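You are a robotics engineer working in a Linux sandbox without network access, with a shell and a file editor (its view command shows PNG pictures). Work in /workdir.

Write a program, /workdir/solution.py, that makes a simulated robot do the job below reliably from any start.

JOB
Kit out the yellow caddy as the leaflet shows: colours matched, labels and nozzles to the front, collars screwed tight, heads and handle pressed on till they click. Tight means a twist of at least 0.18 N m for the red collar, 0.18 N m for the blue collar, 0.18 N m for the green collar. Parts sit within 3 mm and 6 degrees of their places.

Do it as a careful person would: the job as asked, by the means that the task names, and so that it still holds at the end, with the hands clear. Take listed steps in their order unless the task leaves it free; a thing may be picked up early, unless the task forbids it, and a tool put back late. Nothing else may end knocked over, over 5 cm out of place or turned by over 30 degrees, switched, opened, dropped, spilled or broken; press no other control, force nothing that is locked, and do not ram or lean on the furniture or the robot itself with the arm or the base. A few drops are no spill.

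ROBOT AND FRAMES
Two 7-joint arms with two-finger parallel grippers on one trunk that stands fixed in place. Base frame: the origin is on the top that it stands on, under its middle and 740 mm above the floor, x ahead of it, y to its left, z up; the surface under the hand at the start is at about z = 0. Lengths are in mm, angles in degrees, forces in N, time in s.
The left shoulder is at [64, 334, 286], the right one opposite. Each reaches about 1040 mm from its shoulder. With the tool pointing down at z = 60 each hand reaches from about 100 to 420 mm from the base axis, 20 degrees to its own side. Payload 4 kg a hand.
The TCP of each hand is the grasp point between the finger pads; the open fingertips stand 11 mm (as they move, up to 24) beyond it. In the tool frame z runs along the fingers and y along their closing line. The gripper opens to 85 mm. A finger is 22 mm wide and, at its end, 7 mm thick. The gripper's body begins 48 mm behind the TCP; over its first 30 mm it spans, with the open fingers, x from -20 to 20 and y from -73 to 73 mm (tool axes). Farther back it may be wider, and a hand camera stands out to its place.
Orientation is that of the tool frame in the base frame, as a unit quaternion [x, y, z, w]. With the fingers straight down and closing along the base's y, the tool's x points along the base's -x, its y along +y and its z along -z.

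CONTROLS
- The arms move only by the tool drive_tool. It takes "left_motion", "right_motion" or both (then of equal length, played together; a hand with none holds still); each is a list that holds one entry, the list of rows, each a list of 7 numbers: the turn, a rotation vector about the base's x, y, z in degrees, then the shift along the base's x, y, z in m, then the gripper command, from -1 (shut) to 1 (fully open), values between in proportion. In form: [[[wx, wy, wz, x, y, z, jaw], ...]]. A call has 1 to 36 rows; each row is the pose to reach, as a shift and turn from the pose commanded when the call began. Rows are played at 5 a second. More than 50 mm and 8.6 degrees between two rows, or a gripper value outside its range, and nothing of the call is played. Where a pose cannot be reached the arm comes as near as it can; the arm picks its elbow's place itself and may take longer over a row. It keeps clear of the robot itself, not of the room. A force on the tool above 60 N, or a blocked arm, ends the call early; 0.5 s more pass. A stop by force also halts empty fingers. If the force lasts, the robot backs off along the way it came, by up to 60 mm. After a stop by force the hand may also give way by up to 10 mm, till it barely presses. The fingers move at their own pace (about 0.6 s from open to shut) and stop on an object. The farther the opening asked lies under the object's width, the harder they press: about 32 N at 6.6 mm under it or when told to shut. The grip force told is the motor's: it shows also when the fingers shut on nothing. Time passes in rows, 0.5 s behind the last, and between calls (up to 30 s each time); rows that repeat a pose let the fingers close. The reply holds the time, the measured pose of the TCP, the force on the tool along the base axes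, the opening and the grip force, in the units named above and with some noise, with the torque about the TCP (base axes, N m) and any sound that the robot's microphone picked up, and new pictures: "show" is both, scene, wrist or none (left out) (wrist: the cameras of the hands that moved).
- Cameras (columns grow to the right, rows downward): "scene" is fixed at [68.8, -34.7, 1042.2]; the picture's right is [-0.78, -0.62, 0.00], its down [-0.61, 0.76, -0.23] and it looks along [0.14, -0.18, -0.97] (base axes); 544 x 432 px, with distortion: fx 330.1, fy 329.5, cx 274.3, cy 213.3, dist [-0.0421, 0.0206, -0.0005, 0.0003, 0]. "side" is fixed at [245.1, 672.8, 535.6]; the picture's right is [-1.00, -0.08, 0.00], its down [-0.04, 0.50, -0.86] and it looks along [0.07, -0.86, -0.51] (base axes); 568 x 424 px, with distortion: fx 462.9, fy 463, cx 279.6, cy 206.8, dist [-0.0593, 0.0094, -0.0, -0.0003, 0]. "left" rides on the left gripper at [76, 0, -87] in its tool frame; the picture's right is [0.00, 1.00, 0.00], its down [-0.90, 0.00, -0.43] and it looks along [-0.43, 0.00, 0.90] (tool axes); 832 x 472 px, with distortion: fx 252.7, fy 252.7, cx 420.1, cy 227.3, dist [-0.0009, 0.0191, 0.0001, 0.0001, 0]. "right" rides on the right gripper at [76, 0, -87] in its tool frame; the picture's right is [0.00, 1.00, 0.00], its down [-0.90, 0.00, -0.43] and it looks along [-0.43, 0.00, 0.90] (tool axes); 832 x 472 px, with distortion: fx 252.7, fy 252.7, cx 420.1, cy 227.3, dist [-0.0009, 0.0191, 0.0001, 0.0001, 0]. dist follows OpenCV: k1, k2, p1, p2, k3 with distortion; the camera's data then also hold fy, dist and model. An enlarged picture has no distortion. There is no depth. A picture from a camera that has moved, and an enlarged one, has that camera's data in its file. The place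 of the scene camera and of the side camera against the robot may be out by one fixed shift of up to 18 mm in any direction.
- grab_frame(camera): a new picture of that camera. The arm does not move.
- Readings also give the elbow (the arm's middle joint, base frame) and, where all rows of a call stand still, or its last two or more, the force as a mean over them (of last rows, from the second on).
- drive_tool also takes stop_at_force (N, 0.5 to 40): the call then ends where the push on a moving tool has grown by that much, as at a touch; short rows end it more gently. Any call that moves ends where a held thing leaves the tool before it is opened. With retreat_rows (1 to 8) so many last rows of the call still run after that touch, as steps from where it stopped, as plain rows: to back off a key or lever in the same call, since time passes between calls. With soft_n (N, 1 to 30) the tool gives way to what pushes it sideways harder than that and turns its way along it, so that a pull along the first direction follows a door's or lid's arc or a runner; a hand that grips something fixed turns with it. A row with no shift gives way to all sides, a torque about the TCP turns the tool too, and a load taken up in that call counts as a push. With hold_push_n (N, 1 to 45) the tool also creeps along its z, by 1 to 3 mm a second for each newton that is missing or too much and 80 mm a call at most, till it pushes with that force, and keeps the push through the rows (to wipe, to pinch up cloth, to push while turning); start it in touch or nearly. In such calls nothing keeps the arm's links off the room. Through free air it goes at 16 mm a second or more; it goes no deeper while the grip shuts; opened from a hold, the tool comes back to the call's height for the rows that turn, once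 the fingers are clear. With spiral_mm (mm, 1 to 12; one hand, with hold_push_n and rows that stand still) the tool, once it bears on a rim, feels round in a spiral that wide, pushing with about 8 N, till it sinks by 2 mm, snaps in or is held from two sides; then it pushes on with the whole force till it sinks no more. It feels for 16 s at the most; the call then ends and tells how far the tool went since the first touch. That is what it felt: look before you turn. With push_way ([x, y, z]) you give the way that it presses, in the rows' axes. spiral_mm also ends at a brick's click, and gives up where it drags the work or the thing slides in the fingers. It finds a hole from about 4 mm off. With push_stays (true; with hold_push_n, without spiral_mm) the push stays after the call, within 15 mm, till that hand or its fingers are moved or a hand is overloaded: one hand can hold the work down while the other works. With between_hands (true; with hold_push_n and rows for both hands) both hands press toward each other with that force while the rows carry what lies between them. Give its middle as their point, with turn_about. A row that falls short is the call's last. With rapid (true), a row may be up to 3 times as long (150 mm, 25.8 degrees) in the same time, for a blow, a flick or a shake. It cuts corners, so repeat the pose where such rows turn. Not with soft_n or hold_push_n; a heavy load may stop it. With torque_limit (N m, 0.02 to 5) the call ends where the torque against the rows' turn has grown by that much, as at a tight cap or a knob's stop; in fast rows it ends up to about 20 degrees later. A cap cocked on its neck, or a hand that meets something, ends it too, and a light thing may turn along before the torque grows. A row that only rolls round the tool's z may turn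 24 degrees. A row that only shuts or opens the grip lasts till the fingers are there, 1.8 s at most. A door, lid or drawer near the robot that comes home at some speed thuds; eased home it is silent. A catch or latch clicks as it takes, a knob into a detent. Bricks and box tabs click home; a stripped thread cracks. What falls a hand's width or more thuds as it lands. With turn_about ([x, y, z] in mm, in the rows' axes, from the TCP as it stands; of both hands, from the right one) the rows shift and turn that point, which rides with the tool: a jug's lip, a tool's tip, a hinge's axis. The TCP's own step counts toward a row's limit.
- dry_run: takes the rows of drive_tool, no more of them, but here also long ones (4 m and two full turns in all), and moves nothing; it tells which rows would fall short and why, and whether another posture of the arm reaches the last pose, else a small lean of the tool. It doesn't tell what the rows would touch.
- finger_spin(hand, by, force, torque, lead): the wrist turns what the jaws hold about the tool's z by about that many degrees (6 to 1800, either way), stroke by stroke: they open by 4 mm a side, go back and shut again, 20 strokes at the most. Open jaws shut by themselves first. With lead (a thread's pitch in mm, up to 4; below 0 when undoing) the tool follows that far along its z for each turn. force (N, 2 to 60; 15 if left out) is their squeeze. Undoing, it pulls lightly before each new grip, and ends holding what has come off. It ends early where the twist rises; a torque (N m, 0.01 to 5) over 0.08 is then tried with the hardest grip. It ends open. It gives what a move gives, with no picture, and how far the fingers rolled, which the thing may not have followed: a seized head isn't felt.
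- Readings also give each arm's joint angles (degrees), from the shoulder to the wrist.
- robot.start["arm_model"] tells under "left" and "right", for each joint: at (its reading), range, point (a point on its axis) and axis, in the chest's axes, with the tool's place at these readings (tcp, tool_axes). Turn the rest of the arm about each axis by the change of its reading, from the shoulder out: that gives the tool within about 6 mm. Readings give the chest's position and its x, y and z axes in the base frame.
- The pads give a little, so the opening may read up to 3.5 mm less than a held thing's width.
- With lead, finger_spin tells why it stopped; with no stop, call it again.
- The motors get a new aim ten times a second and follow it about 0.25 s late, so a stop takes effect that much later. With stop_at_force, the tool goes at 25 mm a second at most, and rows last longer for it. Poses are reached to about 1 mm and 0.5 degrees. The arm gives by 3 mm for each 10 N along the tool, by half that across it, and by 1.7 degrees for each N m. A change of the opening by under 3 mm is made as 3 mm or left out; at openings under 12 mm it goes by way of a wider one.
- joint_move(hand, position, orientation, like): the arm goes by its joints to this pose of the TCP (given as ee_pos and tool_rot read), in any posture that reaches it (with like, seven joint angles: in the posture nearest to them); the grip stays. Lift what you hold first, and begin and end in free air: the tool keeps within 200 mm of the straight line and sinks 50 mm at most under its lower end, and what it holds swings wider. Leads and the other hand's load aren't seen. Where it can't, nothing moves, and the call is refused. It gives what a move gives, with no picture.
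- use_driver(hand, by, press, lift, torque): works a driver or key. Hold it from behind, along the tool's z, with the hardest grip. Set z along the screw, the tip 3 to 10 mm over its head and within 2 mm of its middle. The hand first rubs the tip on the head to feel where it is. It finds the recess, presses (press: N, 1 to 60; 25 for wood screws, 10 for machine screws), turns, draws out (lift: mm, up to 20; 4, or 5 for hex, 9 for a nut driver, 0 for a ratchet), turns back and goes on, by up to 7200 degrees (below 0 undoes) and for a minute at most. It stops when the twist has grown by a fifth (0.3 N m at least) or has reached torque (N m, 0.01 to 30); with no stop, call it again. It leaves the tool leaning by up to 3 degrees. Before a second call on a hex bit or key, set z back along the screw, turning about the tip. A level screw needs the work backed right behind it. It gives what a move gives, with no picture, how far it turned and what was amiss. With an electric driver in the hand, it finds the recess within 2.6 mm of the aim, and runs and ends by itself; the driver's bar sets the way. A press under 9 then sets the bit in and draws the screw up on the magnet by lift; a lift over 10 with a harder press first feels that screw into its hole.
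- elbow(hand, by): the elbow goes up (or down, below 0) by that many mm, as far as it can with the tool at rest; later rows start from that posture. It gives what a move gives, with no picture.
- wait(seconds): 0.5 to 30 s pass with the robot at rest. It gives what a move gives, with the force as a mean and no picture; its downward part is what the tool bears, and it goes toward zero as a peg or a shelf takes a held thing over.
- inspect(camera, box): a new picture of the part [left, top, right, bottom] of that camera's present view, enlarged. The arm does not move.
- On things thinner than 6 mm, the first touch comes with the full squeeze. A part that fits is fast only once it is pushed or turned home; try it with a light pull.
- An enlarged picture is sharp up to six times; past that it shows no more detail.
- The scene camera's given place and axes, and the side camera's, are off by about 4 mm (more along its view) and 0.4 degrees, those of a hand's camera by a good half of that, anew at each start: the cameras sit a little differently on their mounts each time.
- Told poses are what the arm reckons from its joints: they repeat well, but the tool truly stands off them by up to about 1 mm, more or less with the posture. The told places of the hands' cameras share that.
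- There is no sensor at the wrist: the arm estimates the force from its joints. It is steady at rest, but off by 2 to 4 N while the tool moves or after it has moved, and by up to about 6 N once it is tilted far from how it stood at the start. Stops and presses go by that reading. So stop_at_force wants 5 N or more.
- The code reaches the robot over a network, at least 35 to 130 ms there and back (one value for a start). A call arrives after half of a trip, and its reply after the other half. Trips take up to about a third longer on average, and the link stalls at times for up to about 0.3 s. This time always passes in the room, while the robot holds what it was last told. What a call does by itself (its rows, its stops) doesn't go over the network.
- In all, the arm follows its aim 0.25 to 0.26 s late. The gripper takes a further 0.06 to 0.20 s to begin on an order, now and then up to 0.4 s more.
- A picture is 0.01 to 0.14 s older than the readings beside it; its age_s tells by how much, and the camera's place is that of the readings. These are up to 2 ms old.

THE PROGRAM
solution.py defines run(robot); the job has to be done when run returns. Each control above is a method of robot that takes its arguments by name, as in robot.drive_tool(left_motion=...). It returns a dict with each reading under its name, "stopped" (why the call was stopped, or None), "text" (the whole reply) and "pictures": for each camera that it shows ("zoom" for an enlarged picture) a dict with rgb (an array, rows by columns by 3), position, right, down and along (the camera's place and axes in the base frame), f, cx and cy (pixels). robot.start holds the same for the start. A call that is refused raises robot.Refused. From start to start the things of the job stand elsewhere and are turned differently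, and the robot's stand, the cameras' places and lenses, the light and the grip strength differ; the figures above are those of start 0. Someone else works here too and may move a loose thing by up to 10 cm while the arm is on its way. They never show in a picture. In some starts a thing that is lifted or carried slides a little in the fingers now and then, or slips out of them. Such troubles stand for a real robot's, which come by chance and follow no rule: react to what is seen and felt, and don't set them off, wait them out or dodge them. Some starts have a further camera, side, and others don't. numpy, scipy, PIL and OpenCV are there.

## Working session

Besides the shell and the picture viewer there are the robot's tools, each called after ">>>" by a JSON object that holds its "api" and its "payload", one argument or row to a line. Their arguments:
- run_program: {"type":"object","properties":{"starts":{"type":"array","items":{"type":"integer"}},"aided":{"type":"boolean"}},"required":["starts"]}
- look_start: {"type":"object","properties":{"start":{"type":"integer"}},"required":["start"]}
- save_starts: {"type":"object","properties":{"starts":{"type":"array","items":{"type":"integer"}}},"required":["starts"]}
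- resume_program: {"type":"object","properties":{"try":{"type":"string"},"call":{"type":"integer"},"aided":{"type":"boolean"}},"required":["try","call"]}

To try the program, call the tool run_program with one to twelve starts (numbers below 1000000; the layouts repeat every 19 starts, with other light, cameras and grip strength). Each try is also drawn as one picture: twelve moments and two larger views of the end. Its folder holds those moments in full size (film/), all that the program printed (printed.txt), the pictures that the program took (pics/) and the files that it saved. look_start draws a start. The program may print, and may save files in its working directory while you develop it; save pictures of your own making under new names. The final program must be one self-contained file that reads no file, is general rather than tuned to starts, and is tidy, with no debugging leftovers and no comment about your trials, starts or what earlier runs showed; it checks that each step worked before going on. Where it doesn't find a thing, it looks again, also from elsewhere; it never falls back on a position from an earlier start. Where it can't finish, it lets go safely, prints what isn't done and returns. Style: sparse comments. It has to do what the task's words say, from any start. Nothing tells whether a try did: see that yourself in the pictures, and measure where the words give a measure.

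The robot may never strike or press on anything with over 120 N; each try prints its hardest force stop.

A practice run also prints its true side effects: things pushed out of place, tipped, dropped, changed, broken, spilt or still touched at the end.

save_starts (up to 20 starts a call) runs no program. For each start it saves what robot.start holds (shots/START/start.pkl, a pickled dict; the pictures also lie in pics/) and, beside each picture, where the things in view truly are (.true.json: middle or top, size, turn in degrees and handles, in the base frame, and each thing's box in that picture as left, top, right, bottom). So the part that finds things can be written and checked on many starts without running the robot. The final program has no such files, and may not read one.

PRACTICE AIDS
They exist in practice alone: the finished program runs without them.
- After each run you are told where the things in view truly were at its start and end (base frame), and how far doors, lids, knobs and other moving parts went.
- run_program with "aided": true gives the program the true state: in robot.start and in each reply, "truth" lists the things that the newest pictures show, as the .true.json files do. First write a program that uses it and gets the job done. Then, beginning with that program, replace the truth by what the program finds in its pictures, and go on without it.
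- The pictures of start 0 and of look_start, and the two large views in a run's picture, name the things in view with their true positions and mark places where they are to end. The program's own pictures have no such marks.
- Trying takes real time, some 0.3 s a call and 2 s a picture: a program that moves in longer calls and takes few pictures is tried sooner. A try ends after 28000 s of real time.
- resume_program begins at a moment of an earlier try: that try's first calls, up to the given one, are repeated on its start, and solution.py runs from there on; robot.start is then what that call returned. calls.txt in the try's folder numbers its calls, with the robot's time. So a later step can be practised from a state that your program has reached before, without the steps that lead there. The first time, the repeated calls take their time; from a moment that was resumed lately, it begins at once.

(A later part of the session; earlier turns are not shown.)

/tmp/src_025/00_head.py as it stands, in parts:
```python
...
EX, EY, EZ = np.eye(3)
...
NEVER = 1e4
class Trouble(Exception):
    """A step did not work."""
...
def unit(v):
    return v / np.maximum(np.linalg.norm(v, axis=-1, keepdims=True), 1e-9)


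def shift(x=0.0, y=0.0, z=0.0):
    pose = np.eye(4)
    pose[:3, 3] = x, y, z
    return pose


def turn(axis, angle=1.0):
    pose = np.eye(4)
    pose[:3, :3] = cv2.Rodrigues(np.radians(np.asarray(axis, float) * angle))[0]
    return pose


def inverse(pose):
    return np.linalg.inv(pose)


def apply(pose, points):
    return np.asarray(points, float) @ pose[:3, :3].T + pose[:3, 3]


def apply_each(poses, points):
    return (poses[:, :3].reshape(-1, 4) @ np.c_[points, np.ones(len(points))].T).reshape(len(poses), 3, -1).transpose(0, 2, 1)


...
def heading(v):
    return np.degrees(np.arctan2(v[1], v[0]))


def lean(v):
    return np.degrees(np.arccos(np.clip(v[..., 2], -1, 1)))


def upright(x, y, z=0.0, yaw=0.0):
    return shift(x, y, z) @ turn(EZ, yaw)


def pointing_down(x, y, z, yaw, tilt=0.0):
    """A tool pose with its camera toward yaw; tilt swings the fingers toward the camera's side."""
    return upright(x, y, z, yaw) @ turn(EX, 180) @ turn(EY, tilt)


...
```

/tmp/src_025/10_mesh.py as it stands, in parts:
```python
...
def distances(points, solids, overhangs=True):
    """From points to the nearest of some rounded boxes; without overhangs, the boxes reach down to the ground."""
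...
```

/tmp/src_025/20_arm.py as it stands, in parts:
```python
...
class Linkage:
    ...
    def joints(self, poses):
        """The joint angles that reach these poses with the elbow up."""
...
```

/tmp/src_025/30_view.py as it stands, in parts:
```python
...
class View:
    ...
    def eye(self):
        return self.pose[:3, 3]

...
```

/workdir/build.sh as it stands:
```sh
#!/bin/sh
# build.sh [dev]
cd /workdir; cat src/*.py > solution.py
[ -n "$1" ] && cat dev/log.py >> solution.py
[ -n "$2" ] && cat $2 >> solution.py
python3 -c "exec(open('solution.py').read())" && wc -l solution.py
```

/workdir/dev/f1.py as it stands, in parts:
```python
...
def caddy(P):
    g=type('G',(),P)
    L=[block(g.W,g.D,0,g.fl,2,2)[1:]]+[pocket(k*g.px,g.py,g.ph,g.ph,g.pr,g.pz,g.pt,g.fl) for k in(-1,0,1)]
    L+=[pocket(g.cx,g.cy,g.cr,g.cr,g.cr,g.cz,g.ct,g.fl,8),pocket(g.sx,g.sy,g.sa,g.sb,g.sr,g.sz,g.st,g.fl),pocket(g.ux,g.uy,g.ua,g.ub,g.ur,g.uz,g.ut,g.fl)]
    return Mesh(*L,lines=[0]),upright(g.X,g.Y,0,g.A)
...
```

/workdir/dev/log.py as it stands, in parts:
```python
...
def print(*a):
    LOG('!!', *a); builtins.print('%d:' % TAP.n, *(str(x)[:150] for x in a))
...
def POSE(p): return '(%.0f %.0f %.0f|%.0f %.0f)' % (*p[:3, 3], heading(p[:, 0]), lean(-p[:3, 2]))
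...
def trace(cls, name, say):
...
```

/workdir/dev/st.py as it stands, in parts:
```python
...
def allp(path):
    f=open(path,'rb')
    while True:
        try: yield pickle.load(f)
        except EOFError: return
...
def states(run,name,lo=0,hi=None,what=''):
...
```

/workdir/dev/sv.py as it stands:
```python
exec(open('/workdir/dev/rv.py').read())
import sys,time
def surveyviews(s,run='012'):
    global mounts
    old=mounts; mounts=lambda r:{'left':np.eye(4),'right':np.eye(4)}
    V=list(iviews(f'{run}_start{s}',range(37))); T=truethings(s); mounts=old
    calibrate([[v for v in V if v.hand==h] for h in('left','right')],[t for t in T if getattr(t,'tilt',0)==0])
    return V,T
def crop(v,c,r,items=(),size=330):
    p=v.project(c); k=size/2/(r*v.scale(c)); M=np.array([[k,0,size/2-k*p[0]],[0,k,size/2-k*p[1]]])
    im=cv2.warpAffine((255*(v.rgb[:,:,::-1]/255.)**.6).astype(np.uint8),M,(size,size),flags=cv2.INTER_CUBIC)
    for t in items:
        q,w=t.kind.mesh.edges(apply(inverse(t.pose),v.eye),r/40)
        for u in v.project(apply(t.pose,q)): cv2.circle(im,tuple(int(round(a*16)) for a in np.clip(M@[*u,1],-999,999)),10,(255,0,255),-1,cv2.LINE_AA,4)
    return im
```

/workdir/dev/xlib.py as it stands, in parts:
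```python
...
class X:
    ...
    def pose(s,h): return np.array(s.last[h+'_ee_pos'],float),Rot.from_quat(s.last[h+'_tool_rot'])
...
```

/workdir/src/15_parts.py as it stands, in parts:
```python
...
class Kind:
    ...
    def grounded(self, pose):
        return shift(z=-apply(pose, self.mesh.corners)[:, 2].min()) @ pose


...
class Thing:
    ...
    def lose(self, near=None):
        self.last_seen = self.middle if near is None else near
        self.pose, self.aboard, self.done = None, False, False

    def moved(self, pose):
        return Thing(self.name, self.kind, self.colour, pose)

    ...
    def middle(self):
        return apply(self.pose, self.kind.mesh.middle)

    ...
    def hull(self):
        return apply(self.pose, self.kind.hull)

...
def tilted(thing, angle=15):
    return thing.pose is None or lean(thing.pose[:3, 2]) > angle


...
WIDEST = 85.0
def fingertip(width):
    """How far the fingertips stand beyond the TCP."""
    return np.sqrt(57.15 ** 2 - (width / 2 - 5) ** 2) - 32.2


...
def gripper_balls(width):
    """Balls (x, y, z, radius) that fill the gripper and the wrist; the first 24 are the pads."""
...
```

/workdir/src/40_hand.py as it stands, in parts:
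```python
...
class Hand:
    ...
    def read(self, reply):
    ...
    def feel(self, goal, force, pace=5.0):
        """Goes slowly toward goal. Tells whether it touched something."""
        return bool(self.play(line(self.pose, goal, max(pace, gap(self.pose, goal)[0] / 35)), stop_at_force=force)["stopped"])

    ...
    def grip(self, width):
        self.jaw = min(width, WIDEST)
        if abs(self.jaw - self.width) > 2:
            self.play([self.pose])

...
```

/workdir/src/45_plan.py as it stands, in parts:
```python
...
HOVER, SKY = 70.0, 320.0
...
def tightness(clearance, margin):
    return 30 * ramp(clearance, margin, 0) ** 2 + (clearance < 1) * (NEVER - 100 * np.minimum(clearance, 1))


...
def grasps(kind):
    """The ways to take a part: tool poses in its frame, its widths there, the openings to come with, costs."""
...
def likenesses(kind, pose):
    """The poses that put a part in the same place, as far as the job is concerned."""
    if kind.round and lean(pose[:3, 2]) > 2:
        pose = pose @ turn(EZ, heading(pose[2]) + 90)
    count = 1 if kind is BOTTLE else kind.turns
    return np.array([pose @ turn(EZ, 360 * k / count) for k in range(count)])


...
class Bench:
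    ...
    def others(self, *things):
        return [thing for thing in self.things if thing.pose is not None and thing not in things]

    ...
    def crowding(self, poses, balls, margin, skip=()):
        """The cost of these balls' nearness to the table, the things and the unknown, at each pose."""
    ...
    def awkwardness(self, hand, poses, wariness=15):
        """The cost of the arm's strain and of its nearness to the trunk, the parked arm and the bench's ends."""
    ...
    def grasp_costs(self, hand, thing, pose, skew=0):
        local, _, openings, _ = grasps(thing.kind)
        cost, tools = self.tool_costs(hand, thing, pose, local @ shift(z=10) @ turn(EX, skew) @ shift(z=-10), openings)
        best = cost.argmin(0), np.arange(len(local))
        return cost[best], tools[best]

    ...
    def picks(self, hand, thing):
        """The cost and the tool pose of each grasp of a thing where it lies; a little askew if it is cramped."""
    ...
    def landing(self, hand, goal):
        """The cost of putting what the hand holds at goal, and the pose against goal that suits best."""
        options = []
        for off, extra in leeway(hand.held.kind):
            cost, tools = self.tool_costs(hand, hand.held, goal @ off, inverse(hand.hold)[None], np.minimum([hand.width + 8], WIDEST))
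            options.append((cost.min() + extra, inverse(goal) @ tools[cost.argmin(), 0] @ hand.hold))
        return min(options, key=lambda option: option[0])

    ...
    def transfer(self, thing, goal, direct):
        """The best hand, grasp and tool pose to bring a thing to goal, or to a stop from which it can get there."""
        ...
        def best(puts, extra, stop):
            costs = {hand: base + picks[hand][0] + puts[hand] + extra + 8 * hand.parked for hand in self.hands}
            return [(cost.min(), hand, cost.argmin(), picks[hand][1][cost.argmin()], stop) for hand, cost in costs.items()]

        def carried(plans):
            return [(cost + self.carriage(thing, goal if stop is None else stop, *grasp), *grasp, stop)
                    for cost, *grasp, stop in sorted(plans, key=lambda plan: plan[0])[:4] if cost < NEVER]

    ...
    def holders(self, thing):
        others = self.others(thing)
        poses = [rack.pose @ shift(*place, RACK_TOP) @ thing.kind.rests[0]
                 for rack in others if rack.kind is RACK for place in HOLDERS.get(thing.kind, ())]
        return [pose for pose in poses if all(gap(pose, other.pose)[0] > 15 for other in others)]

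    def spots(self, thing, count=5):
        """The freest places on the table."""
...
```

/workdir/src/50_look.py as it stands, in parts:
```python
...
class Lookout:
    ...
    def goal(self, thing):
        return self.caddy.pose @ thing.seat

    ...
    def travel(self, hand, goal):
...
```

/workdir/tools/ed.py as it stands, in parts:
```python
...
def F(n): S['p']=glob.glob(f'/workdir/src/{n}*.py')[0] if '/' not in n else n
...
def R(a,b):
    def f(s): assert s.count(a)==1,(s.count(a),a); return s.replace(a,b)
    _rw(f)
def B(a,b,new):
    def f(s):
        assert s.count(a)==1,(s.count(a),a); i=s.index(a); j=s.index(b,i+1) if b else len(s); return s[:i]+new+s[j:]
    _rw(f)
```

View /tmp/a.png

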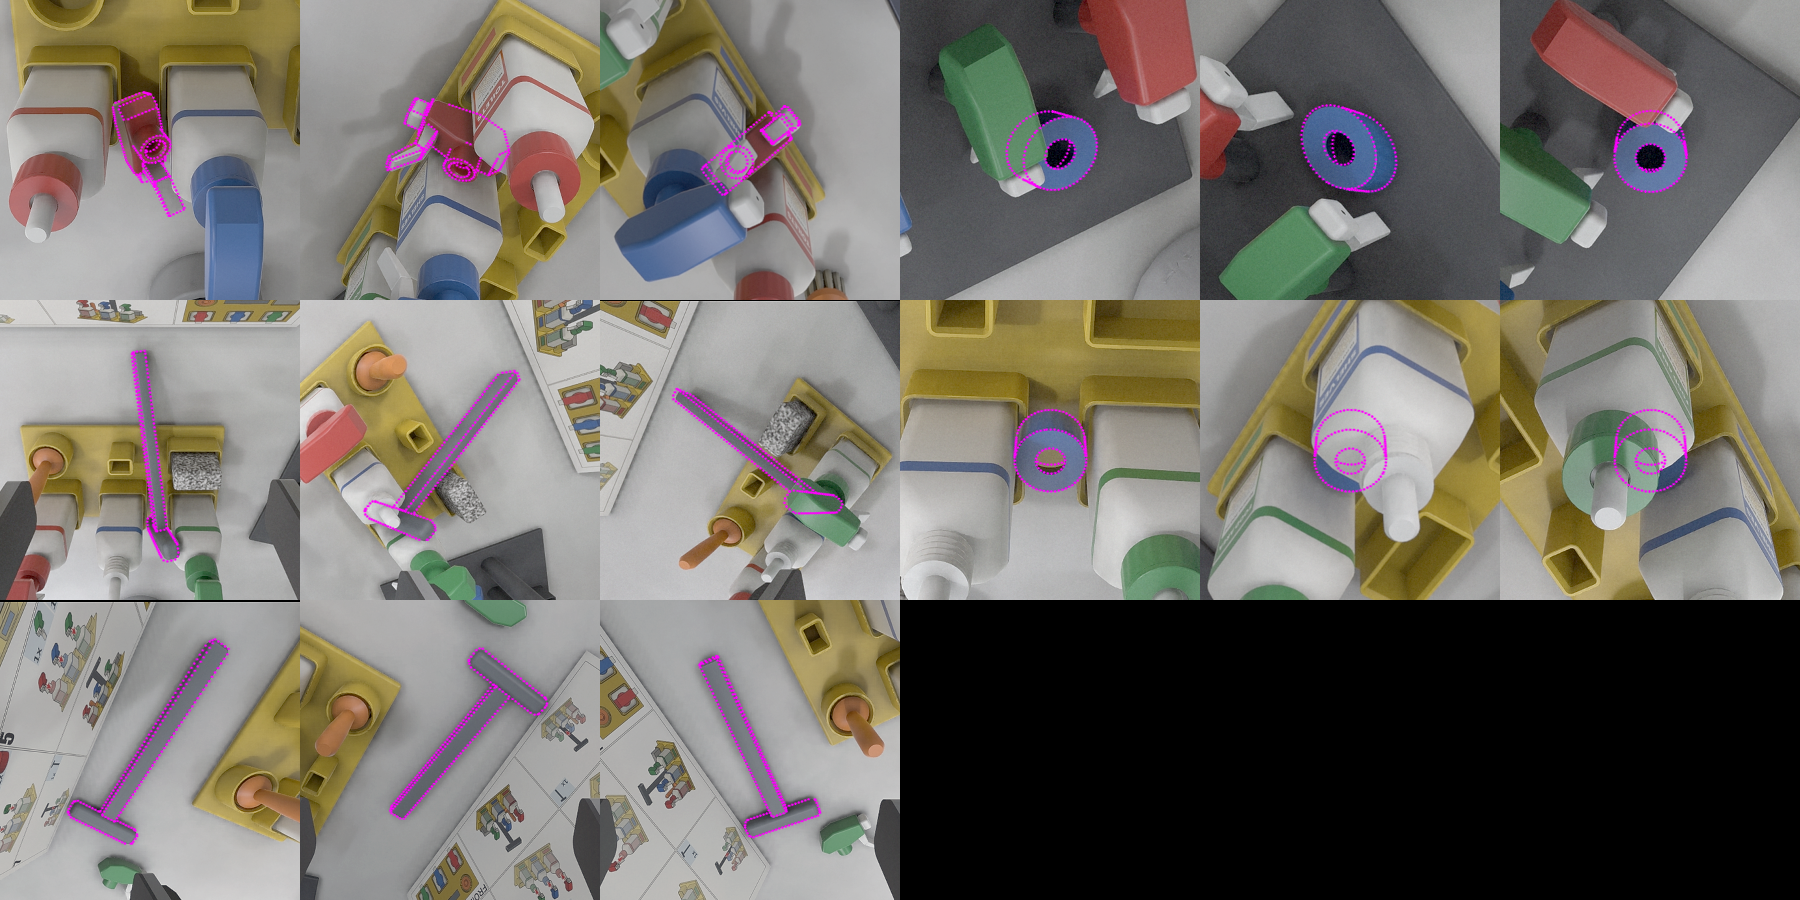

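```bash
cd /workdir; export OMP_NUM_THREADS=1 OPENBLAS_NUM_THREADS=1; cat dev/rv.py | head -12; cat tools/ed.py; cat > dev/noroom.py <<'E'
exec(open('/workdir/dev/st.py').read())
def last_state(run,n):
    global iviews
    old=iviews
    class V:
        def __init__(s,n): s.n=n
    iviews=lambda run,need:(V(n) for n in need)
    S=[s for s in allp(f'/workdir/runs/{run}/log.pkl') if s['name']=='transfer' and s['n']==n]
    r=list(states(run,'transfer',n,n))[0]; iviews=old
    return r
CASES=(('029_start89',1107),('029_start90',495),('029_start90',757),('029_start93',772),('029_start99',1355),('028_start84',245),('028_start86',1414))
E
cat > /tmp/t3.py <<'E'
exec(open('/workdir/dev/noroom.py').read())
for run,n in CASES:
    job,a,k=last_state(run,n); t=a[0]
    print(run,k,t.name,t.middle.round(),'axes z',t.pose[2,:3].round(2),[round(job.bench.picks(h,t)[0].min()) for h in job.hands])
E
python3 /tmp/t3.py
```

```text
# views(run, calls) -> {call: View with .truth,.hand}; mounts taken from the run's log
exec(open('/workdir/dev/shape.py').read())
import re,ast
def mounts(run):
    l=[l for l in open(f'/workdir/runs/{run}/log.txt') if ' survey ' in l][0]
    m=re.findall(r'\[[-\d., ]+\]',l); return dict(zip(('left','right'),[nudged(np.eye(4),np.array(ast.literal_eval(x))) for x in m[:2]]))
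def iviews(run,calls=None):
    f=open(f'/workdir/runs/{run}/replies.pkl','rb'); M=mounts(run); i=-1; k=0; cast={}; lens={}; w={}
    while calls is None or i<max(calls):
        i+=1
        if not f.peek(1):
            k+=1
# from ed import *: F('35_find'); R(old,new); B(start,end,new); writes at once
import glob
S={}
def F(n): S['p']=glob.glob(f'/workdir/src/{n}*.py')[0] if '/' not in n else n
def _rw(f): s=open(S['p']).read(); s=f(s); open(S['p'],'w').write(s)
def R(a,b):
    def f(s): assert s.count(a)==1,(s.count(a),a); return s.replace(a,b)
    _rw(f)
def B(a,b,new):
    def f(s):
        assert s.count(a)==1,(s.count(a),a); i=s.index(a); j=s.index(b,i+1) if b else len(s); return s[:i]+new+s[j:]
    _rw(f)
029_start89 1107 red head [192.  49.  66.] axes z [ 0.37  0.19 -0.91] [10071, 10071]
029_start90 495 blue collar [ 203. -306.   19.] axes z [-0. -0.  1.] [10006, 10088]
029_start90 757 handle [368. -18.  53.] axes z [0.91 0.2  0.36] [81, 80]
029_start93 772 blue collar [256.  14.  54.] axes z [ 0. -0.  1.] [10038, 10026]
029_start99 1355 handle [311. 197.  38.] axes z [ 0.86 -0.49  0.11] [10, 29]
028_start84 245 green collar [ 250. -242.   19.] axes z [-0.  0.  1.] [10016, 10030]
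028_start86 1414 handle [ 399. -325.   53.] axes z [ 1.   -0.04 -0.07] [10129, 4492]
```

```bash
cd /workdir; export OMP_NUM_THREADS=1 OPENBLAS_NUM_THREADS=1; cp -r src /tmp/src_029; mkdir -p dev/old; cp -r src dev/old/src_029; cat src/10_mesh.py | sed -n '/^def distances/,/^class/p'; head -5 dev/shape.py; cat > /tmp/e.py <<'E'
from ed import *
F('45')
R('''            rolls = np.unwrap(np.r_[hand.joints[6], hand.linkage.joints(poses)[:, 6]], period=360)
            if np.abs(rolls).max() <= max(178, abs(rolls[1]) + 2):
''','''            usual = hand.linkage.joints(poses)[:, 6]
            rolls = np.unwrap(np.r_[hand.joints[6], usual], period=180)[1:]
            if np.abs(rolls).max() <= max(178, abs(rolls[0]) + 2):
''')
R('''                cost = np.linalg.norm(costs[chosen][~ends], 4) + 150 * ends.sum() ** 2
''','''                cost = np.linalg.norm(costs[chosen][~ends], 4) + 150 * ends.sum() ** 2 + part @ np.abs(rolls - usual) / 5
''')
R('''            stops = list(self.stops(thing))
''','''            stops = self.stops(thing)
''')
B('''        cost, *plan = min(plans, key=lambda plan: plan[0], default=[NEVER])''','''    def holders''','''        if all(plan[0] >= NEVER for plan in plans):
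            plans += carried([plan for stop in self.layings(thing, [thing.kind.grounded(thing.pose)]) for plan in
                              best({hand: self.grasp_costs(hand, thing, stop)[0] for hand in self.hands}, 0, stop)])
        cost, *plan = min(plans, key=lambda plan: plan[0], default=[NEVER])
        return plan if cost < NEVER else None

    def shove(self, thing):
        """A hand, and the poses before and after a push of its shut fingertips that brings a thing into the open."""
        tips = np.array([turn(EZ, aside) @ turn(EY, tilt) @ pointing_down(0, 0, fingertip(0), yaw)
                         for tilt in (0, 15, 30, 45) for aside in range(0, 360, 45 if tilt else 360) for yaw in range(0, 360, 30)])
        balls, plans = np.vstack([gripper_balls(0) - [0, 0, z, 0] for z in (0, 30, HOVER)]), []
        for bearing in heading(self.caddy.pose[:, 0]) + np.arange(0, 360, 15):
            frame = upright(*thing.middle[:2], min(thing.middle[2] - 5, thing.hull[:, 2].min() + 30), bearing)
            track = thing.hull + np.arange(0, 65, 5)[:, None, None] * frame[:3, 0]
            gaps = np.min([other.distances(track) for other in self.others(thing)], axis=(0, 2))
            length = 5 * (np.logical_and.accumulate(gaps > np.clip(gaps[0], -4, 0) - 2).sum() - 1)
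            if length < 20:
                continue
            after = shift(*length * frame[:3, 0]) @ thing.pose
            remainder = min(300, *(self.grasp_costs(hand, thing, after)[0].min() for hand in self.hands)) - length
            behind = ((thing.hull - thing.middle) @ frame[:3, 0]).min()
            tools = [frame @ shift(behind + x) @ tips for x in np.linspace(-18, length - 9, 5)]
            cost = remainder + lean(-tips[:, :3, 2]) + self.crowding(tools[0], balls, 5)
            for poses in tools[1:]:
                cost += self.crowding(poses, balls, 5, [thing])
            for hand in self.hands:
                total = cost + sum(self.awkwardness(hand, poses @ shift(z=-z)) for poses in tools[::4] for z in (0, HOVER))
                plans.append((total.min(), hand, tools[0][total.argmin()], tools[-1][total.argmin()]))
        cost, *plan = min(plans, key=lambda plan: plan[0], default=[NEVER])
        return plan if cost < NEVER else None

''')
B('''    def stops(self, thing):''','''    def route''','''    def layings(self, thing, rests):
        """Poses of a thing on free parts of the table, in these rests."""
        for spot, rest in itertools.product(self.spots(thing), rests):
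            for yaw in range(0, 360, 360 if thing.kind.round and abs(rest[2, 2]) > 0.99 else 30):
                pose = upright(*spot, yaw) @ shift(*-apply(rest, thing.kind.mesh.middle)[:2]) @ rest
                if all(other.distances(thing.moved(pose).hull).min() > 12 for other in self.others(thing)):
                    yield pose

    def stops(self, thing):
        """Poses in which a thing could be set down, on the tray or on the table."""
        return [*self.holders(thing), *self.layings(thing, thing.kind.rests[not thing.kind.stands:])]

''')
F('55')
R('''            hand, number, tool, stop = self.bench.transfer(thing, self.goal(thing), direct)
''','''            plan = self.bench.transfer(thing, self.goal(thing), direct)
            if not plan:
                self.dislodge(thing)
                continue
            hand, number, tool, stop = plan
''')
R('''    @staticmethod
    def back_off(hand):''','''    def dislodge(self, thing):
        """Pushes a fallen thing out of a nook where no grasp reaches it."""
        plan = self.bench.shove(thing) if thing.sightings and not thing.aboard else None
        if not plan:
            raise Trouble(f"there is no room to take the {thing.name}")
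        hand, start, end = plan
        hand.grip(0)
        self.travel(hand, start @ shift(z=-HOVER))
        if not hand.feel(start, 7):
            hand.feel(end, 7)
        self.back_off(hand)
        thing.lose()

    @staticmethod
    def back_off(hand):''')
F('dev/log.py')
R("""+ (' stop ' + POSE(r[3]) if r[3] is not None else ''))""","""+ (' stop ' + POSE(r[3]) if r[3] is not None else '') if r else f'{t.name} NONE')
trace(Bench, 'shove', lambda s, r, t: f'{t.name} {r[0].side} {POSE(r[1])} {POSE(r[2])}' if r else f'{t.name} NONE')""")
E
PYTHONPATH=tools python3 /tmp/e.py; ./build.sh dev;  cat > /tmp/t3.py <<'E'
exec(open('/workdir/dev/noroom.py').read())
for run,n in CASES:
    job,a,k=last_state(run,n); t=a[0]; t0=time.time()
    r=job.bench.transfer(*a)
    print(run,k,t.name,t.middle.round(),r and (r[0].side,POSE(r[2]),r[3] is not None and POSE(r[3])),round(time.time()-t0))
    if not r:
        t0=time.time(); r=job.bench.shove(t); print('   shove',r and (r[0].side,POSE(r[1]),POSE(r[2]),r[1][:3,2].round(2)),round(time.time()-t0))
E
python3 /tmp/t3.py
```

```text
def distances(points, solids, overhangs=True):
    """From points to the nearest of some rounded boxes; without overhangs, the boxes reach down to the ground."""
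    def corner(u, v):
        return np.sqrt(np.maximum(u, 0) ** 2 + np.maximum(v, 0) ** 2) + np.minimum(np.maximum(u, v), 0)

    px, py, pz = np.moveaxis(points, -1, 0).astype(np.float32, order="C")
    nearest = np.inf
    for x, y, z0, z1, hx, hy, r in np.asarray(solids).tolist():
        flat = corner(np.abs(px - x) + (r - hx), np.abs(py - y) + (r - hy)) - r
        nearest = np.minimum(nearest, corner(flat, np.maximum(pz - z1, z0 - pz) if overhangs else pz - z1))
    return nearest


class Mesh:
import pickle,glob
for f in sorted(glob.glob('/workdir/src/*.py'))+['/workdir/dev/tru.py']: exec(compile(open(f).read(),f,'exec'))
np.set_printoptions(precision=2,suppress=True,linewidth=150)
def load(path,mount=np.zeros(6)):
    import re
2033 solution.py
029_start89 1107 red head [192.  49.  66.] None 18
   shove ('right', '(137 55 85|59 15)', '(166 55 85|59 15)', array([ 0.  , -0.26, -0.97])) 0
029_start90 495 blue collar [ 203. -306.   19.] None 22
   shove None 7
029_start90 757 handle [368. -18.  53.] ('left', '(289 -34 138|-82 21)', '(528 254 10|-24 111)') 9
029_start93 772 blue collar [256.  14.  54.] None 26
   shove None 3
029_start99 1355 handle [311. 197.  38.] ('left', '(329 297 96|-1 6)', '(359 301 21|-42 96)') 6
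028_start84 245 green collar [ 250. -242.   19.] None 22
   shove None 7
028_start86 1414 handle [ 399. -325.   53.] ('right', '(371 -429 96|-13 12)', '(54 219 64|-76 86)') 7
```

```bash
cd /workdir; export OMP_NUM_THREADS=1 OPENBLAS_NUM_THREADS=1; cat > /tmp/t4.py <<'E'
exec(open('/workdir/dev/noroom.py').read())
def clear(b,poses,balls,skip):
    P=apply_each(poses,balls[:,:3]); out=np.array([(o.distances(P,True)-balls[:,3]).min(1) for o in b.others(*skip)]); return out.min(0),out.argmin(0)
for run,n in [CASES[k] for k in (0,1,3,5)]:
    job,a,k=last_state(run,n); thing=a[0]; self=job.bench; print(run,thing.name,apply(inverse(job.caddy.pose),thing.middle).round(),apply(inverse(job.rack.pose),thing.middle).round(), round(heading(job.caddy.pose[:,0])), round(heading(job.rack.pose[:,0])))
    tips = np.array([turn(EZ, aside) @ turn(EY, tilt) @ pointing_down(0, 0, fingertip(0), yaw)
                         for tilt in (0, 15, 30, 45,60) for aside in range(0, 360, 45 if tilt else 360) for yaw in range(0, 360, 30)])
    balls=np.vstack([gripper_balls(0) - [0, 0, z, 0] for z in (0, 30, HOVER)])
    for bearing in heading(self.caddy.pose[:, 0]) + np.arange(0, 360, 15):
            frame = upright(*thing.middle[:2], min(thing.middle[2] - 5, thing.hull[:, 2].min() + 30), bearing)
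            track = thing.hull + np.arange(0, 65, 5)[:, None, None] * frame[:3, 0]
            gaps = np.min([other.distances(track) for other in self.others(thing)], axis=(0, 2))
            length = 5 * (np.logical_and.accumulate(gaps > np.clip(gaps[0], -4, 0) - 2).sum() - 1)
            if length<20: continue
            behind = ((thing.hull - thing.middle) @ frame[:3, 0]).min()
            tools = [frame @ shift(behind + x) @ tips for x in np.linspace(-18, length - 9, 5)]
            c=np.min([clear(self,T,balls,[thing])[0] for T in tools],axis=0)
            aw=np.min([sum(self.awkwardness(hand, poses @ shift(z=-z)) for poses in tools[::4] for z in (0, HOVER)) for hand in self.hands],axis=0)
            k=np.where(aw<NEVER,c,-99).argmax()
            print('  ',round(bearing),length,c.max().round(1),c[k].round(1),POSE(tools[0][k]),[round(float(clear(self,T[k:k+1],balls,[thing])[0][0])) for T in tools], clear(self,tools[0][k:k+1],balls,[])[0])
E
python3 /tmp/t4.py
```

```text
029_start89 red head [-39. -59.  66.] [-280. -192.   66.] -90 -105
   0 20 23.5 2.5 (137 55 85|59 15) [16, 12, 8, 5, 2] [7.58]
   15 25 17.3 -0.7 (136 40 85|-106 15) [12, 10, 7, 2, -1] [5.56]
   180 60 -6.5 -6.5 (265 50 79|90 45) [9, 1, -4, -6, -7] [8.96]
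029_start90 blue collar [ 326. -101.   18.] [ 30. -75.  19.] -90 -105
   -45 30 3.2 -3.8 (178 -274 37|29 15) [4, 4, 3, -4, -2] [3.69]
   -30 40 3.2 -3.0 (168 -271 31|173 45) [0, 0, 0, 0, -3] [-0.38]
   -15 60 1.8 -13.2 (170 -290 37|165 15) [5, 5, -8, -13, -13] [4.5]
   0 40 3.2 -8.0 (167 -288 31|180 45) [2, 2, 2, -3, -8] [1.82]
   90 60 -1.7 -6.9 (203 -320 26|164 60) [-7, -5, -4, -4, -4] [-12.17]
   105 60 -5.7 -5.7 (206 -319 26|179 60) [-6, -3, -3, -3, -2] [-12.17]
   120 60 -3.8 -11.1 (217 -331 37|120 15) [-8, -11, -7, -3, 4] [-8.47]
   135 60 0.9 -7.7 (228 -324 37|-121 15) [-5, -3, -8, -7, 0] [-5.04]
   150 60 1.8 -7.4 (232 -317 37|44 15) [-7, -7, -3, 4, 4] [-7.06]
   165 60 1.8 -13.2 (239 -309 37|165 15) [-13, -13, -8, 4, 5] [-13.18]
   180 60 -0.1 -13.6 (238 -293 35|124 30) [-14, -13, -8, -2, 1] [-13.6]
   195 60 -2.4 -9.5 (233 -280 31|-114 45) [-9, -10, -6, -1, -1] [-8.53]
   210 60 -5.5 -13.8 (235 -282 37|136 15) [-13, -14, -9, -12, -1] [-13.07]
   225 60 -6.1 -11.6 (228 -263 31|180 45) [-11, -12, -3, 2, 2] [-10.88]
   240 60 -0.6 -3.1 (216 -258 31|15 45) [-3, -3, 2, 2, 2] [-3.11]
   255 20 2.2 -4.8 (209 -266 37|1 15) [-5, -5, -5, -1, -1] [-4.55]
029_start93 blue collar [ 45. -30.  54.] [-222. -131.   54.] -92 -114
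   -17 40 -3.8 -3.8 (239 19 66|73 45) [-4, -2, -2, 1, 2] [-8.93]
   -2 60 -1.7 -5.1 (233 14 70|-92 30) [-5, -2, -2, 4, 12] [-5.85]
   178 60 -1.7 -3.0 (304 12 70|-92 30) [11, 5, -1, -2, -3] [10.41]
   193 25 0.5 0.5 (308 26 66|125 45) [1, 2, 2, 2, 1] [0.53]
028_start84 green collar [ 72. 255.  19.] [-28. -75.  19.] 177 -95
   342 35 3.2 -0.7 (213 -226 37|-124 15) [4, 4, 4, 3, -1] [3.72]
   357 60 -2.6 -2.7 (214 -241 38|87 0) [-3, -1, 1, -3, -3] [-2.73]
   372 45 -5.9 -8.2 (210 -246 37|28 15) [-8, -8, 2, -1, -5] [-8.21]
   387 25 -11.1 -12.1 (224 -242 31|140 45) [-12, -8, -12, -8, -11] [-12.09]
   402 20 -12.7 -13.2 (223 -266 38|-168 0) [-13, -13, -11, -6, -11] [-13.2]
   432 20 -7.2 -7.4 (239 -276 38|162 0) [-7, -7, -6, -7, -5] [-7.21]
   447 25 -2.4 -2.4 (242 -277 37|177 15) [-2, -2, -2, -1, 3] [-1.82]
   462 60 -4.0 -6.2 (253 -256 26|-168 60) [-6, -4, -4, -2, -6] [-11.69]
   477 60 -6.8 -7.9 (258 -258 31|-175 45) [-8, 0, 0, 0, 0] [-9.69]
   492 60 -6.1 -9.4 (265 -259 35|-138 30) [-9, -4, 3, 3, 3] [-9.41]
   507 60 -3.2 -9.8 (274 -258 37|-64 15) [-10, -6, -4, 2, 3] [-9.84]
   522 20 -2.2 -4.3 (281 -248 37|-94 15) [-2, -1, -3, -3, -4] [-1.97]
```

```bash
cd /workdir; export OMP_NUM_THREADS=1 OPENBLAS_NUM_THREADS=1; cat > /tmp/e.py <<'E'
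from ed import *
F('45')
B('''    def shove(self, thing):''','''    def holders''','''    def shove(self, thing):
        """A hand, and the poses before and after a push of its shut fingertips that brings a thing into the open."""
        leans = [np.eye(4), *(turn(turn(EZ, aside)[:3, 0], tilt) for tilt in (10, 20, 30, 45) for aside in range(0, 360, 30))]
        tips = np.array([each @ pointing_down(0, 0, fingertip(0), yaw) for each in leans for yaw in range(0, 360, 15)])
        balls, hull, plans = np.vstack([gripper_balls(0) - [0, 0, z, 0] for z in (0, 30, HOVER)]), thing.hull, []
        for bearing, depth in itertools.product(heading(self.caddy.pose[:, 0]) + np.arange(0, 360, 15), (-4, 5)):
            frame, tools, costs = upright(*thing.middle - depth * EZ, bearing), [], 0
            behind, gaps = ((hull - thing.middle) @ frame[:3, 0]).min() - 9, []
            for length in range(-8, 60, 8):
                step = length * frame[:3, 0]
                tools.append(frame @ shift(behind + length) @ tips)
                gaps.append(min(other.distances(hull + step * (length > 0)).min() for other in self.others(thing)))
                cost = self.crowding(tools[-1], balls, 5, [thing] * (length >= 0)) + lean(-tips[:, :3, 2])
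                costs = np.maximum(costs, [cost + self.awkwardness(hand, tools[-1]) for hand in self.hands])
                if costs.min() >= NEVER or gaps[-1] < np.clip(gaps[0], -4, 0) - 2:
                    break
                if length > 10:
                    after = min(self.grasp_costs(hand, thing, shift(*step) @ thing.pose)[0].min() for hand in self.hands)
                    which, best = np.unravel_index(costs.argmin(), costs.shape)
                    plans.append((costs.min() + min(after, 300) - length, self.hands[which], tools[0][best], tools[-1][best]))
        return min(plans, key=lambda plan: plan[0], default=[NEVER])[1:]

''')
E
PYTHONPATH=tools python3 /tmp/e.py; ./build.sh dev;  cat > /tmp/t3.py <<'E'
exec(open('/workdir/dev/noroom.py').read())
for run,n in [CASES[k] for k in (0,1,3,5)]:
    job,a,k=last_state(run,n); t=a[0]
    t0=time.time(); r=job.bench.shove(t); print(run,t.middle.round(),'   shove',r and (r[0].side,POSE(r[1]),POSE(r[2]),r[1][:3,2].round(2)),round(time.time()-t0))
    if r:
        d=(r[2]-r[1])[:3,3]; t.pose=shift(*d-8*unit(d))@t.pose; print([round(job.bench.picks(h,t)[0].min()) for h in job.hands])
E
python3 /tmp/t3.py
```

```text
2030 solution.py
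029_start89 [192.  49.  66.]    shove ('right', '(136 52 95|166 10)', '(160 53 95|166 10)', array([ 0.09, -0.15, -0.98])) 8
[10071, 10014]
029_start90 [ 203. -306.   19.]    shove ('left', '(177 -277 47|30 10)', '(200 -300 47|30 10)', array([ 0.04, -0.17, -0.98])) 21
[10002, 10034]
029_start93 [256.  14.  54.]    shove ('left', '(303 12 79|88 30)', '(279 13 79|88 30)', array([-0.5 ,  0.02, -0.87])) 12
[10067, 10002]
028_start84 [ 250. -242.   19.]    shove ('left', '(214 -229 47|-93 10)', '(252 -241 47|-93 10)', array([ 0.12, -0.13, -0.98])) 13
[10006, 10014]
```

```bash
cd /workdir; export OMP_NUM_THREADS=1 OPENBLAS_NUM_THREADS=1; cat > /tmp/t5.py <<'E'
exec(open('/workdir/dev/noroom.py').read())
def clear(b,poses,balls,skip,over):
    P=apply_each(poses,balls[:,:3]); O=b.others(*skip); out=np.array([(o.distances(P,over or tilted(o,10))-balls[:,3]).min(1) for o in O]+[(P[...,2]-balls[:,3]).min(1)]); return out.min(0),[([o.name for o in O]+['table'])[k] for k in out.argmin(0)]
for run,n in [CASES[k] for k in (0,1,3,5)]:
    job,a,k=last_state(run,n); t=a[0]; b=job.bench; print(run,t.name)
    local,W,O,C=grasps(t.kind)
    for over in (False,True):
      for skew in (0,6,11,16,21,30):
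        res=[]
        for sg in {-skew,skew}:
          tools=(likenesses(t.kind,t.pose)[:,None]@local@shift(z=10)@turn(EX,sg)@shift(z=-10))
          idx=np.broadcast_to(np.arange(len(local)),tools.shape[:2]).ravel(); tools=tools.reshape(-1,4,4)
          ok=(lean(-tools[:,:3,2])<85)&(np.abs(tools[:,2,1])<.52); tools,idx=tools[ok],idx[ok]
          aw=np.min([b.awkwardness(h,tools)+b.awkwardness(h,tools@shift(z=-HOVER)) for h in job.hands],axis=0); tools,idx=tools[aw<NEVER],idx[aw<NEVER]
          for o in np.unique(O[idx]):
            m=O[idx]==o; balls=np.vstack([gripper_balls(o),gripper_balls(o-8)[:24],gripper_balls(o)-[0,0,30,0]])
            c,w=clear(b,tools[m],balls,[t],over); k=c.argmax(); res.append((round(float(c[k]),1),w[k],o,POSE(tools[m][k]),round(float(clear(b,tools[m][k:k+1],gripper_balls(WIDEST)-[0,0,HOVER,0],[t],over)[0][0]),1)))
        print('  ',over,skew,max(res))
E
python3 /tmp/t5.py
```

```text
029_start89 red head
   False 0 (-9.8, 'blue head', np.float64(85.0), '(191 54 68|-81 11)', 14.4)
   False 6 (-8.1, 'red bottle', np.float64(79.5), '(192 55 60|-82 19)', 4.7)
   False 11 (-10.9, 'blue bottle', np.float64(32.0), '(223 56 62|50 70)', -4.6)
   False 16 (-12.0, 'blue bottle', np.float64(32.0), '(223 55 61|50 73)', -6.0)
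   False 21 (-13.0, 'blue bottle', np.float64(32.0), '(223 55 61|50 75)', -5.3)
   False 30 (-12.6, 'red dip tube', np.float64(85.0), '(196 57 68|98 20)', 11.3)
   True 0 (-9.8, 'blue head', np.float64(85.0), '(191 54 68|-81 11)', 14.4)
   True 6 (-8.1, 'red bottle', np.float64(79.5), '(192 55 60|-82 19)', 4.7)
   True 11 (-10.9, 'blue bottle', np.float64(32.0), '(223 56 62|50 70)', -4.6)
   True 16 (-12.0, 'blue bottle', np.float64(32.0), '(223 55 61|50 73)', -6.0)
   True 21 (-13.0, 'blue bottle', np.float64(32.0), '(223 55 61|50 75)', -5.3)
   True 30 (-12.6, 'red dip tube', np.float64(85.0), '(196 57 68|98 20)', 11.3)
029_start90 blue collar
   False 0 (0.1, 'red head', np.int64(52), '(204 -303 42|-120 8)', 25.7)
   False 6 (-0.4, 'green head', np.int64(52), '(203 -303 42|60 10)', 29.3)
   False 11 (0.2, 'green head', np.int64(52), '(202 -302 42|60 13)', 32.1)
   False 16 (-0.6, 'red head', np.int64(44), '(203 -302 42|45 18)', 36.3)
   False 21 (-0.4, 'red head', np.int64(44), '(202 -301 42|45 22)', 37.3)
   False 30 (-1.0, 'green head', np.int64(52), '(208 -307 41|75 30)', 1.0)
   True 0 (0.1, 'red head', np.int64(52), '(204 -303 42|-120 8)', 25.7)
   True 6 (-0.4, 'green head', np.int64(52), '(203 -303 42|60 10)', 29.3)
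   True 11 (0.2, 'green head', np.int64(52), '(202 -302 42|60 13)', 32.1)
   True 16 (0.1, 'red head', np.int64(44), '(203 -302 42|45 18)', 36.3)
   True 21 (1.6, 'green head', np.int64(44), '(202 -301 42|45 22)', 37.3)
   True 30 (0.3, 'parts tray', np.int64(44), '(203 -301 41|180 30)', 19.2)
029_start93 blue collar
   False 0 (-7.7, 'green dip tube', np.int64(52), '(256 14 73|105 0)', 19.7)
   False 6 (-5.1, 'green bottle', np.int64(44), '(257 14 77|105 6)', 17.4)
   False 11 (-2.5, 'green collar', np.int64(52), '(258 14 77|90 11)', 22.8)
   False 16 (-0.7, 'blue bottle', np.int64(52), '(259 14 77|90 16)', 19.9)
   False 21 (-0.1, 'blue bottle', np.int64(52), '(253 14 77|-90 21)', 22.9)
   False 30 (-0.6, 'caddy', np.int64(44), '(261 15 76|105 30)', 17.9)
   True 0 (-7.7, 'green dip tube', np.int64(52), '(256 14 73|105 0)', 19.7)
   True 6 (-5.1, 'green bottle', np.int64(44), '(257 14 77|105 6)', 17.4)
   True 11 (-2.5, 'green collar', np.int64(52), '(258 14 77|90 11)', 22.8)
   True 16 (-0.7, 'blue bottle', np.int64(52), '(259 14 77|90 16)', 19.9)
   True 21 (-0.1, 'blue bottle', np.int64(52), '(253 14 77|-90 21)', 22.9)
   True 30 (-0.6, 'caddy', np.int64(44), '(261 15 76|105 30)', 17.9)
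028_start84 green collar
   False 0 (-2.6, 'green head', np.int64(44), '(250 -240 42|-104 7)', 26.3)
   False 6 (-1.7, 'green head', np.int64(44), '(249 -240 42|76 10)', 30.0)
   False 11 (-1.0, 'green head', np.int64(44), '(249 -239 42|76 13)', 32.8)
   False 16 (-0.3, 'green head', np.int64(44), '(248 -239 42|76 18)', 35.2)
   False 21 (0.9, 'green head', np.int64(44), '(247 -239 42|-104 22)', 37.1)
   False 30 (-0.6, 'blue head', np.int64(44), '(255 -242 41|91 30)', -5.8)
   True 0 (-1.6, 'blue head', np.int64(44), '(253 -236 41|-119 22)', 16.5)
   True 6 (-1.7, 'green head', np.int64(44), '(249 -240 42|76 10)', 30.0)
   True 11 (-1.0, 'green head', np.int64(44), '(249 -239 42|76 13)', 32.8)
   True 16 (-0.3, 'green head', np.int64(44), '(248 -239 42|76 18)', 35.2)
   True 21 (0.9, 'green head', np.int64(44), '(247 -239 42|-104 22)', 37.1)
   True 30 (-0.6, 'blue head', np.int64(44), '(255 -242 41|91 30)', -5.8)
```

```bash
cd /workdir; export OMP_NUM_THREADS=1 OPENBLAS_NUM_THREADS=1; cat > /tmp/e.py <<'E'
from ed import *
F('45')
B('''    def shove(self, thing):''','''    def holders''','')
R('''        return plan if cost < NEVER else None
''','''        if cost >= NEVER:
            raise Trouble(f"there is no room to take the {thing.name}")
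        return plan
''')
B('''        """The cost and the tool pose of each grasp of a thing where''','''        for user, tool''','''        """The cost and the tool pose of each grasp of a thing where it lies; askew or grazing if it is cramped."""
        (cost, tools), trial = self.grasp_costs(hand, thing, thing.pose), copy.copy(self)
        for trial.graze, bearable in ((0, 200), (2, NEVER), (4, NEVER)):
            for skew in (0, -6, 6, -11, 11, -16, 16) if cost.min() > bearable else ():
                other, skewed = trial.grasp_costs(hand, thing, thing.pose, skew)
                other += 150 + 10 * abs(skew) + 200 * trial.graze
                cost, tools = np.minimum(cost, other), np.where((other < cost)[:, None, None], skewed, tools)
''')
R('''                cost += tightness((away - radii).min(1), margin)
''','''                cost += tightness((away - radii).min(1) + self.graze * bool(thing.kind.grips), margin)
''')
R('''        self.fence = np.array([[0.0, 0.0, 0.0]])
''','''        self.fence, self.graze = np.zeros((1, 3)), 0
''')
F('55')
B('''            plan = self.bench.transfer(''','''            local, width, opening''','''            hand, number, tool, stop = self.bench.transfer(thing, self.goal(thing), direct)
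''')
B('''    def dislodge(''','''    @staticmethod
    def back_off''','')
R("tries[thing] < 10]","tries[thing] < 10 + 3 * thing.aboard]")
F('15')
R('''((0, -46, 30), EZ, 13.7, (4,), 200)],''','''((0, -46, 30), EZ, 13.7, (4,), 200),
     ((0, -33, -3), EX, 11, (8, 3), 300)],''')
F('dev/log.py')
B(""" if r else f'{t.name} NONE')
trace(Bench, 'shove'""","""trace(Bench, 'route'""",")\n")
E
PYTHONPATH=tools python3 /tmp/e.py; ./build.sh dev;  cat > /tmp/t3.py <<'E'
exec(open('/workdir/dev/noroom.py').read())
for run,n in CASES:
    job,a,k=last_state(run,n); t=a[0]; t0=time.time()
    try: r=job.bench.transfer(*a)
    except Trouble: r=None
    print(run,k,t.name,t.middle.round(),r and (r[0].side,POSE(r[2]),grasps(t.kind)[1][r[1]],r[3] is not None and POSE(r[3])),round(time.time()-t0),[round(job.bench.picks(h,t)[0].min()) for h in job.hands])
E
python3 /tmp/t3.py
```

```text
1994 solution.py
029_start89 1107 red head [192.  49.  66.] None 21 [10071, 10071]
029_start90 495 blue collar [ 203. -306.   19.] ('left', '(203 -306 33|-105 0)', np.int64(36), False) 25 [625, 1075]
029_start90 757 handle [368. -18.  53.] ('left', '(289 -34 138|-82 21)', np.int64(22), '(528 254 10|-24 111)') 8 [81, 80]
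029_start93 772 blue collar [256.  14.  54.] ('left', '(259 14 77|-90 16)', np.int64(36), False) 29 [841, 845]
029_start99 1355 handle [311. 197.  38.] ('left', '(329 297 96|-1 6)', np.int64(22), '(359 301 21|-42 96)') 6 [10, 29]
028_start84 245 green collar [ 250. -242.   19.] ('left', '(249 -239 42|-104 13)', np.int64(36), False) 28 [730, 1058]
028_start86 1414 handle [ 399. -325.   53.] ('right', '(371 -428 96|-13 16)', np.int64(22), '(54 219 64|-76 86)') 7 [10129, 3798]
```

```bash
cd /workdir; export OMP_NUM_THREADS=1 OPENBLAS_NUM_THREADS=1; cat > /tmp/t5b.py <<'E'
exec(open('/tmp/t5.py').read().split('for run,n')[0])
job,a,k=last_state(*CASES[0]); t=a[0]; b=job.bench
local,W,O,C=grasps(t.kind); m=W==11; print(m.sum())
for skew in (-16,0,16):
    tools=t.pose@local[m]@shift(z=10)@turn(EX,skew)@shift(z=-10); tools=tools[lean(-tools[:,:3,2])<80]
    c,w=clear(b,tools,gripper_balls(19),[t],False); aw=np.min([b.awkwardness(h,tools)+b.awkwardness(h,tools@shift(z=-HOVER)) for h in job.hands],axis=0)
    for k in np.argsort(-np.where(aw<NEVER,c,-99))[:2]: print(skew,POSE(tools[k]),tools[k,2,1].round(2),c[k].round(1),w[k],aw[k].round())
E
python3 /tmp/t5b.py
```

```text
214
-16 (166 35 92|9 13) -0.11 -10.5 blue head 13.0
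-16 (166 35 92|9 13) -0.11 -10.5 blue head 13.0
0 (169 31 96|12 22) -0.37 -18.1 blue head 0.0
0 (169 31 96|12 22) -0.37 -18.1 blue head 0.0
16 (166 35 92|-171 13) 0.11 -16.0 blue head 9944.0
16 (166 35 92|-171 13) 0.11 -16.0 blue head 9944.0
```

```bash
cd /workdir; export OMP_NUM_THREADS=1 OPENBLAS_NUM_THREADS=1; cat > /tmp/e.py <<'E'
from ed import *
F('15')
R(''',
     ((0, -33, -3), EX, 11, (8, 3), 300)],''','],')
F('55')
B('''        for spot, yaw in itertools.product(self.bench.spots(thing), range(0, 360, 90)):''','''        places.sort(''','''        hanging = self.bench.layings(thing, [thing.kind.grounded(turn(EX, 180) @ hand.hold)])
        places += [(NEVER / 2 + self.bench.landing(hand, place)[0], place) for place in hanging]
''')
E
PYTHONPATH=tools python3 /tmp/e.py; ./build.sh dev; time (seq 0 18 | xargs -P2 -n2 python3 dev/fake.py full | sort -n)
```

```text
1991 solution.py
0 61s n643 el19 sag92 wall240 q3 42 [] [] l0 r0 r0 r0 r0 r0 r15 r22 l23 l0 l0 l0 l0 l0 l0 r4 l19 r13> r45 l0 l8 r23 r8
1 47s n504 el7 sag89 wall77 q3 39 [] [] r0 r0 l0 l32> r0 r0 r0 r0 r8 l0 r0 r0 r4 r4 l4 l8 l22 r15
2 32s n530 el6 sag70 wall185 q3 42 [] [] l0 l0 r0 r0 r0 r0 l0 l0 r23 l0 l0 r4 r4 r4 l0 l8 r8
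3 39s n562 el8 sag71 wall200 q3 46 [] [] l0 l0 r15 r0 r0 r0 l0 l15 r22 l0 l0 l0 l0 l4 r4 l30 l0 r8 l0 r8
4 27s n464 el7 sag73 wall90 q3 45 [] [] l0 l0 l8 r0 r0 r0 l0 l0 l0 r4 l4 l4 l0 r22 r0
5 26s n446 el4 sag88 wall46 q3 45 [] [] l8 r15 l15 r0 r0 r8 r0 l0 l0 r4 r4 r4 l0 r23 r0
6 33s n416 el8 sag80 wall179 q3 40 [] [] l0 l15 l8 l0 l8 r0 l0 l0 l8 l0 l0 l4 l4 l4 l8 r8 r8
7 25s n473 el4 sag77 wall129 q3 46 [] [] r0 r0 r15 r0 r0 r0 l0 l8 l0 r0 r4 l4 r4 l23 l38 r8
8 29s n390 el5 sag71 wall192 q3 53 [] [] l0 l15 r0 r0 r0 r8 l0 l0 l0 l4 l4 l19 r8 r0 r8
9 26s n502 el11 sag105 wall96 q3 46 [] [] l0 l0 l23 r0 l0 l0 l0 l0 l8 r0 r4 l4 l4 l8 l15 l15
10 25s n427 el4 sag76 wall173 q3 40 [] [] l0 l0 r0 r0 r0 r0 l0 l0 l0 l4 l4 l11 r8 l15 r8
11 27s n466 el6 sag75 wall86 q3 41 [] [] r0 l0 l8 r0 r0 l8 l0 l0 l0 r4 r4 l4 l22 l8 r8
12 31s n516 el7 sag99 wall46 q3 50 [] [] l8 l22 l53 r0 r15 l0 l0 l8 l0 r0 r4 l4 l4 l0 l15 l15
13 32s n497 el11 sag83 wall161 q3 47 [] [] l0 l0 r8 r0 r0 r0 l0 l0 l8 l0 l0 l4 l4 l4 r0 l38 r8
14 32s n433 el9 sag93 wall175 q3 49 [] [] l0 r0 l8 r0 r0 r8 l0 l0 l15 l0 l0 l4 l4 l11 l8 r0 r8
15 46s n562 el9 sag102 wall216 q3 42 [] [] l0 l0 l0 r0 r0 r0 l0 l8 r15 l0 l0 l0 l0 r4 r4 r12> l60 l0 l0 r0 r8
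16 49s n606 el17 sag117 wall187 q3 44 [] [] l0 l0 r8 r0 r0 r0 l0 r15 l8 l0 l0 r0 r0 r4 r4 r7> r52 r0 r8 r15 r8
17 28s n459 el5 sag95 wall146 q3 41 [] [] l0 l0 l23 r0 l8 l15 l0 l0 l8 r0 r0 r4 l4 l4 r0 r8 r8
18 32s n460 el6 sag78 wall228 q3 42 [] [] l0 l0 r0 r0 r0 r0 l0 l0 l15 l0 l0 l4 l4 r4 l8 r15 r8
real	5m29.690s
user	10m30.149s
sys	0m15.174s
```

```bash
cd /workdir; grep -h -B1 "fell short" runs/029_start9{3,4,9}/log.txt runs/02[4-7]*/log.txt | sed 's/  */ /g' | cut -c1-330; grep -h REFUSED runs/02[4-9]*/log.txt | cut -c1-250 | head
```

```text
1126 1885 elbow {'hand': 'right', 'by': 109.36116006968753} 37.2 None
1126 1885 !! Setback: the right hand fell short
--
1166 1957 elbow {'hand': 'right', 'by': 246.77233422302214} 33.2 None
1166 1957 !! Setback: the right hand fell short
--
1328 2147 take pumice block w 55.7 q [ 47.2 71.7 -13.2 64.6 -32. 79.7 141.2]
1330 2150 !! Setback: the right hand fell short
--
 751 1249 elbow {'hand': 'right', 'by': 210.01733304177586} 34.5 None
 751 1249 !! Setback: the right hand fell short
--
 942 1524 . drive_tool {} right [37.6, 191.0, 269.5] F [2.2, -0.7, 0.5] w 85.1 ['right hand out of reach, approached as far as the arm can: row 8 (row 8: the arm would meet the other arm; short by 19.0 mm and 0.0 degrees)']
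 943 1526 !! Setback: the right hand fell short
--
1173 1866 elbow {'hand': 'left', 'by': 42.7700976447968} -9.8 None
1173 1866 !! Setback: the left hand fell short (stopped in row 1 (left hand): the held thing left the tool; the commanded pose is now the measured one)
--
 109 171 route left (259 -55 173|-1 0) cost 10 z [267.8 292.7] q3 18
 115 182 !! Setback: the left hand fell short
--
 159 244 elbow {'hand': 'left', 'by': 91.6711580978504} -23.4 None
 161 247 !! Setback: the left hand fell short
1173  1969   REFUSED joint_move it found no way there; nothing moved
1174  1969   REFUSED joint_move it found no way there; nothing moved
```

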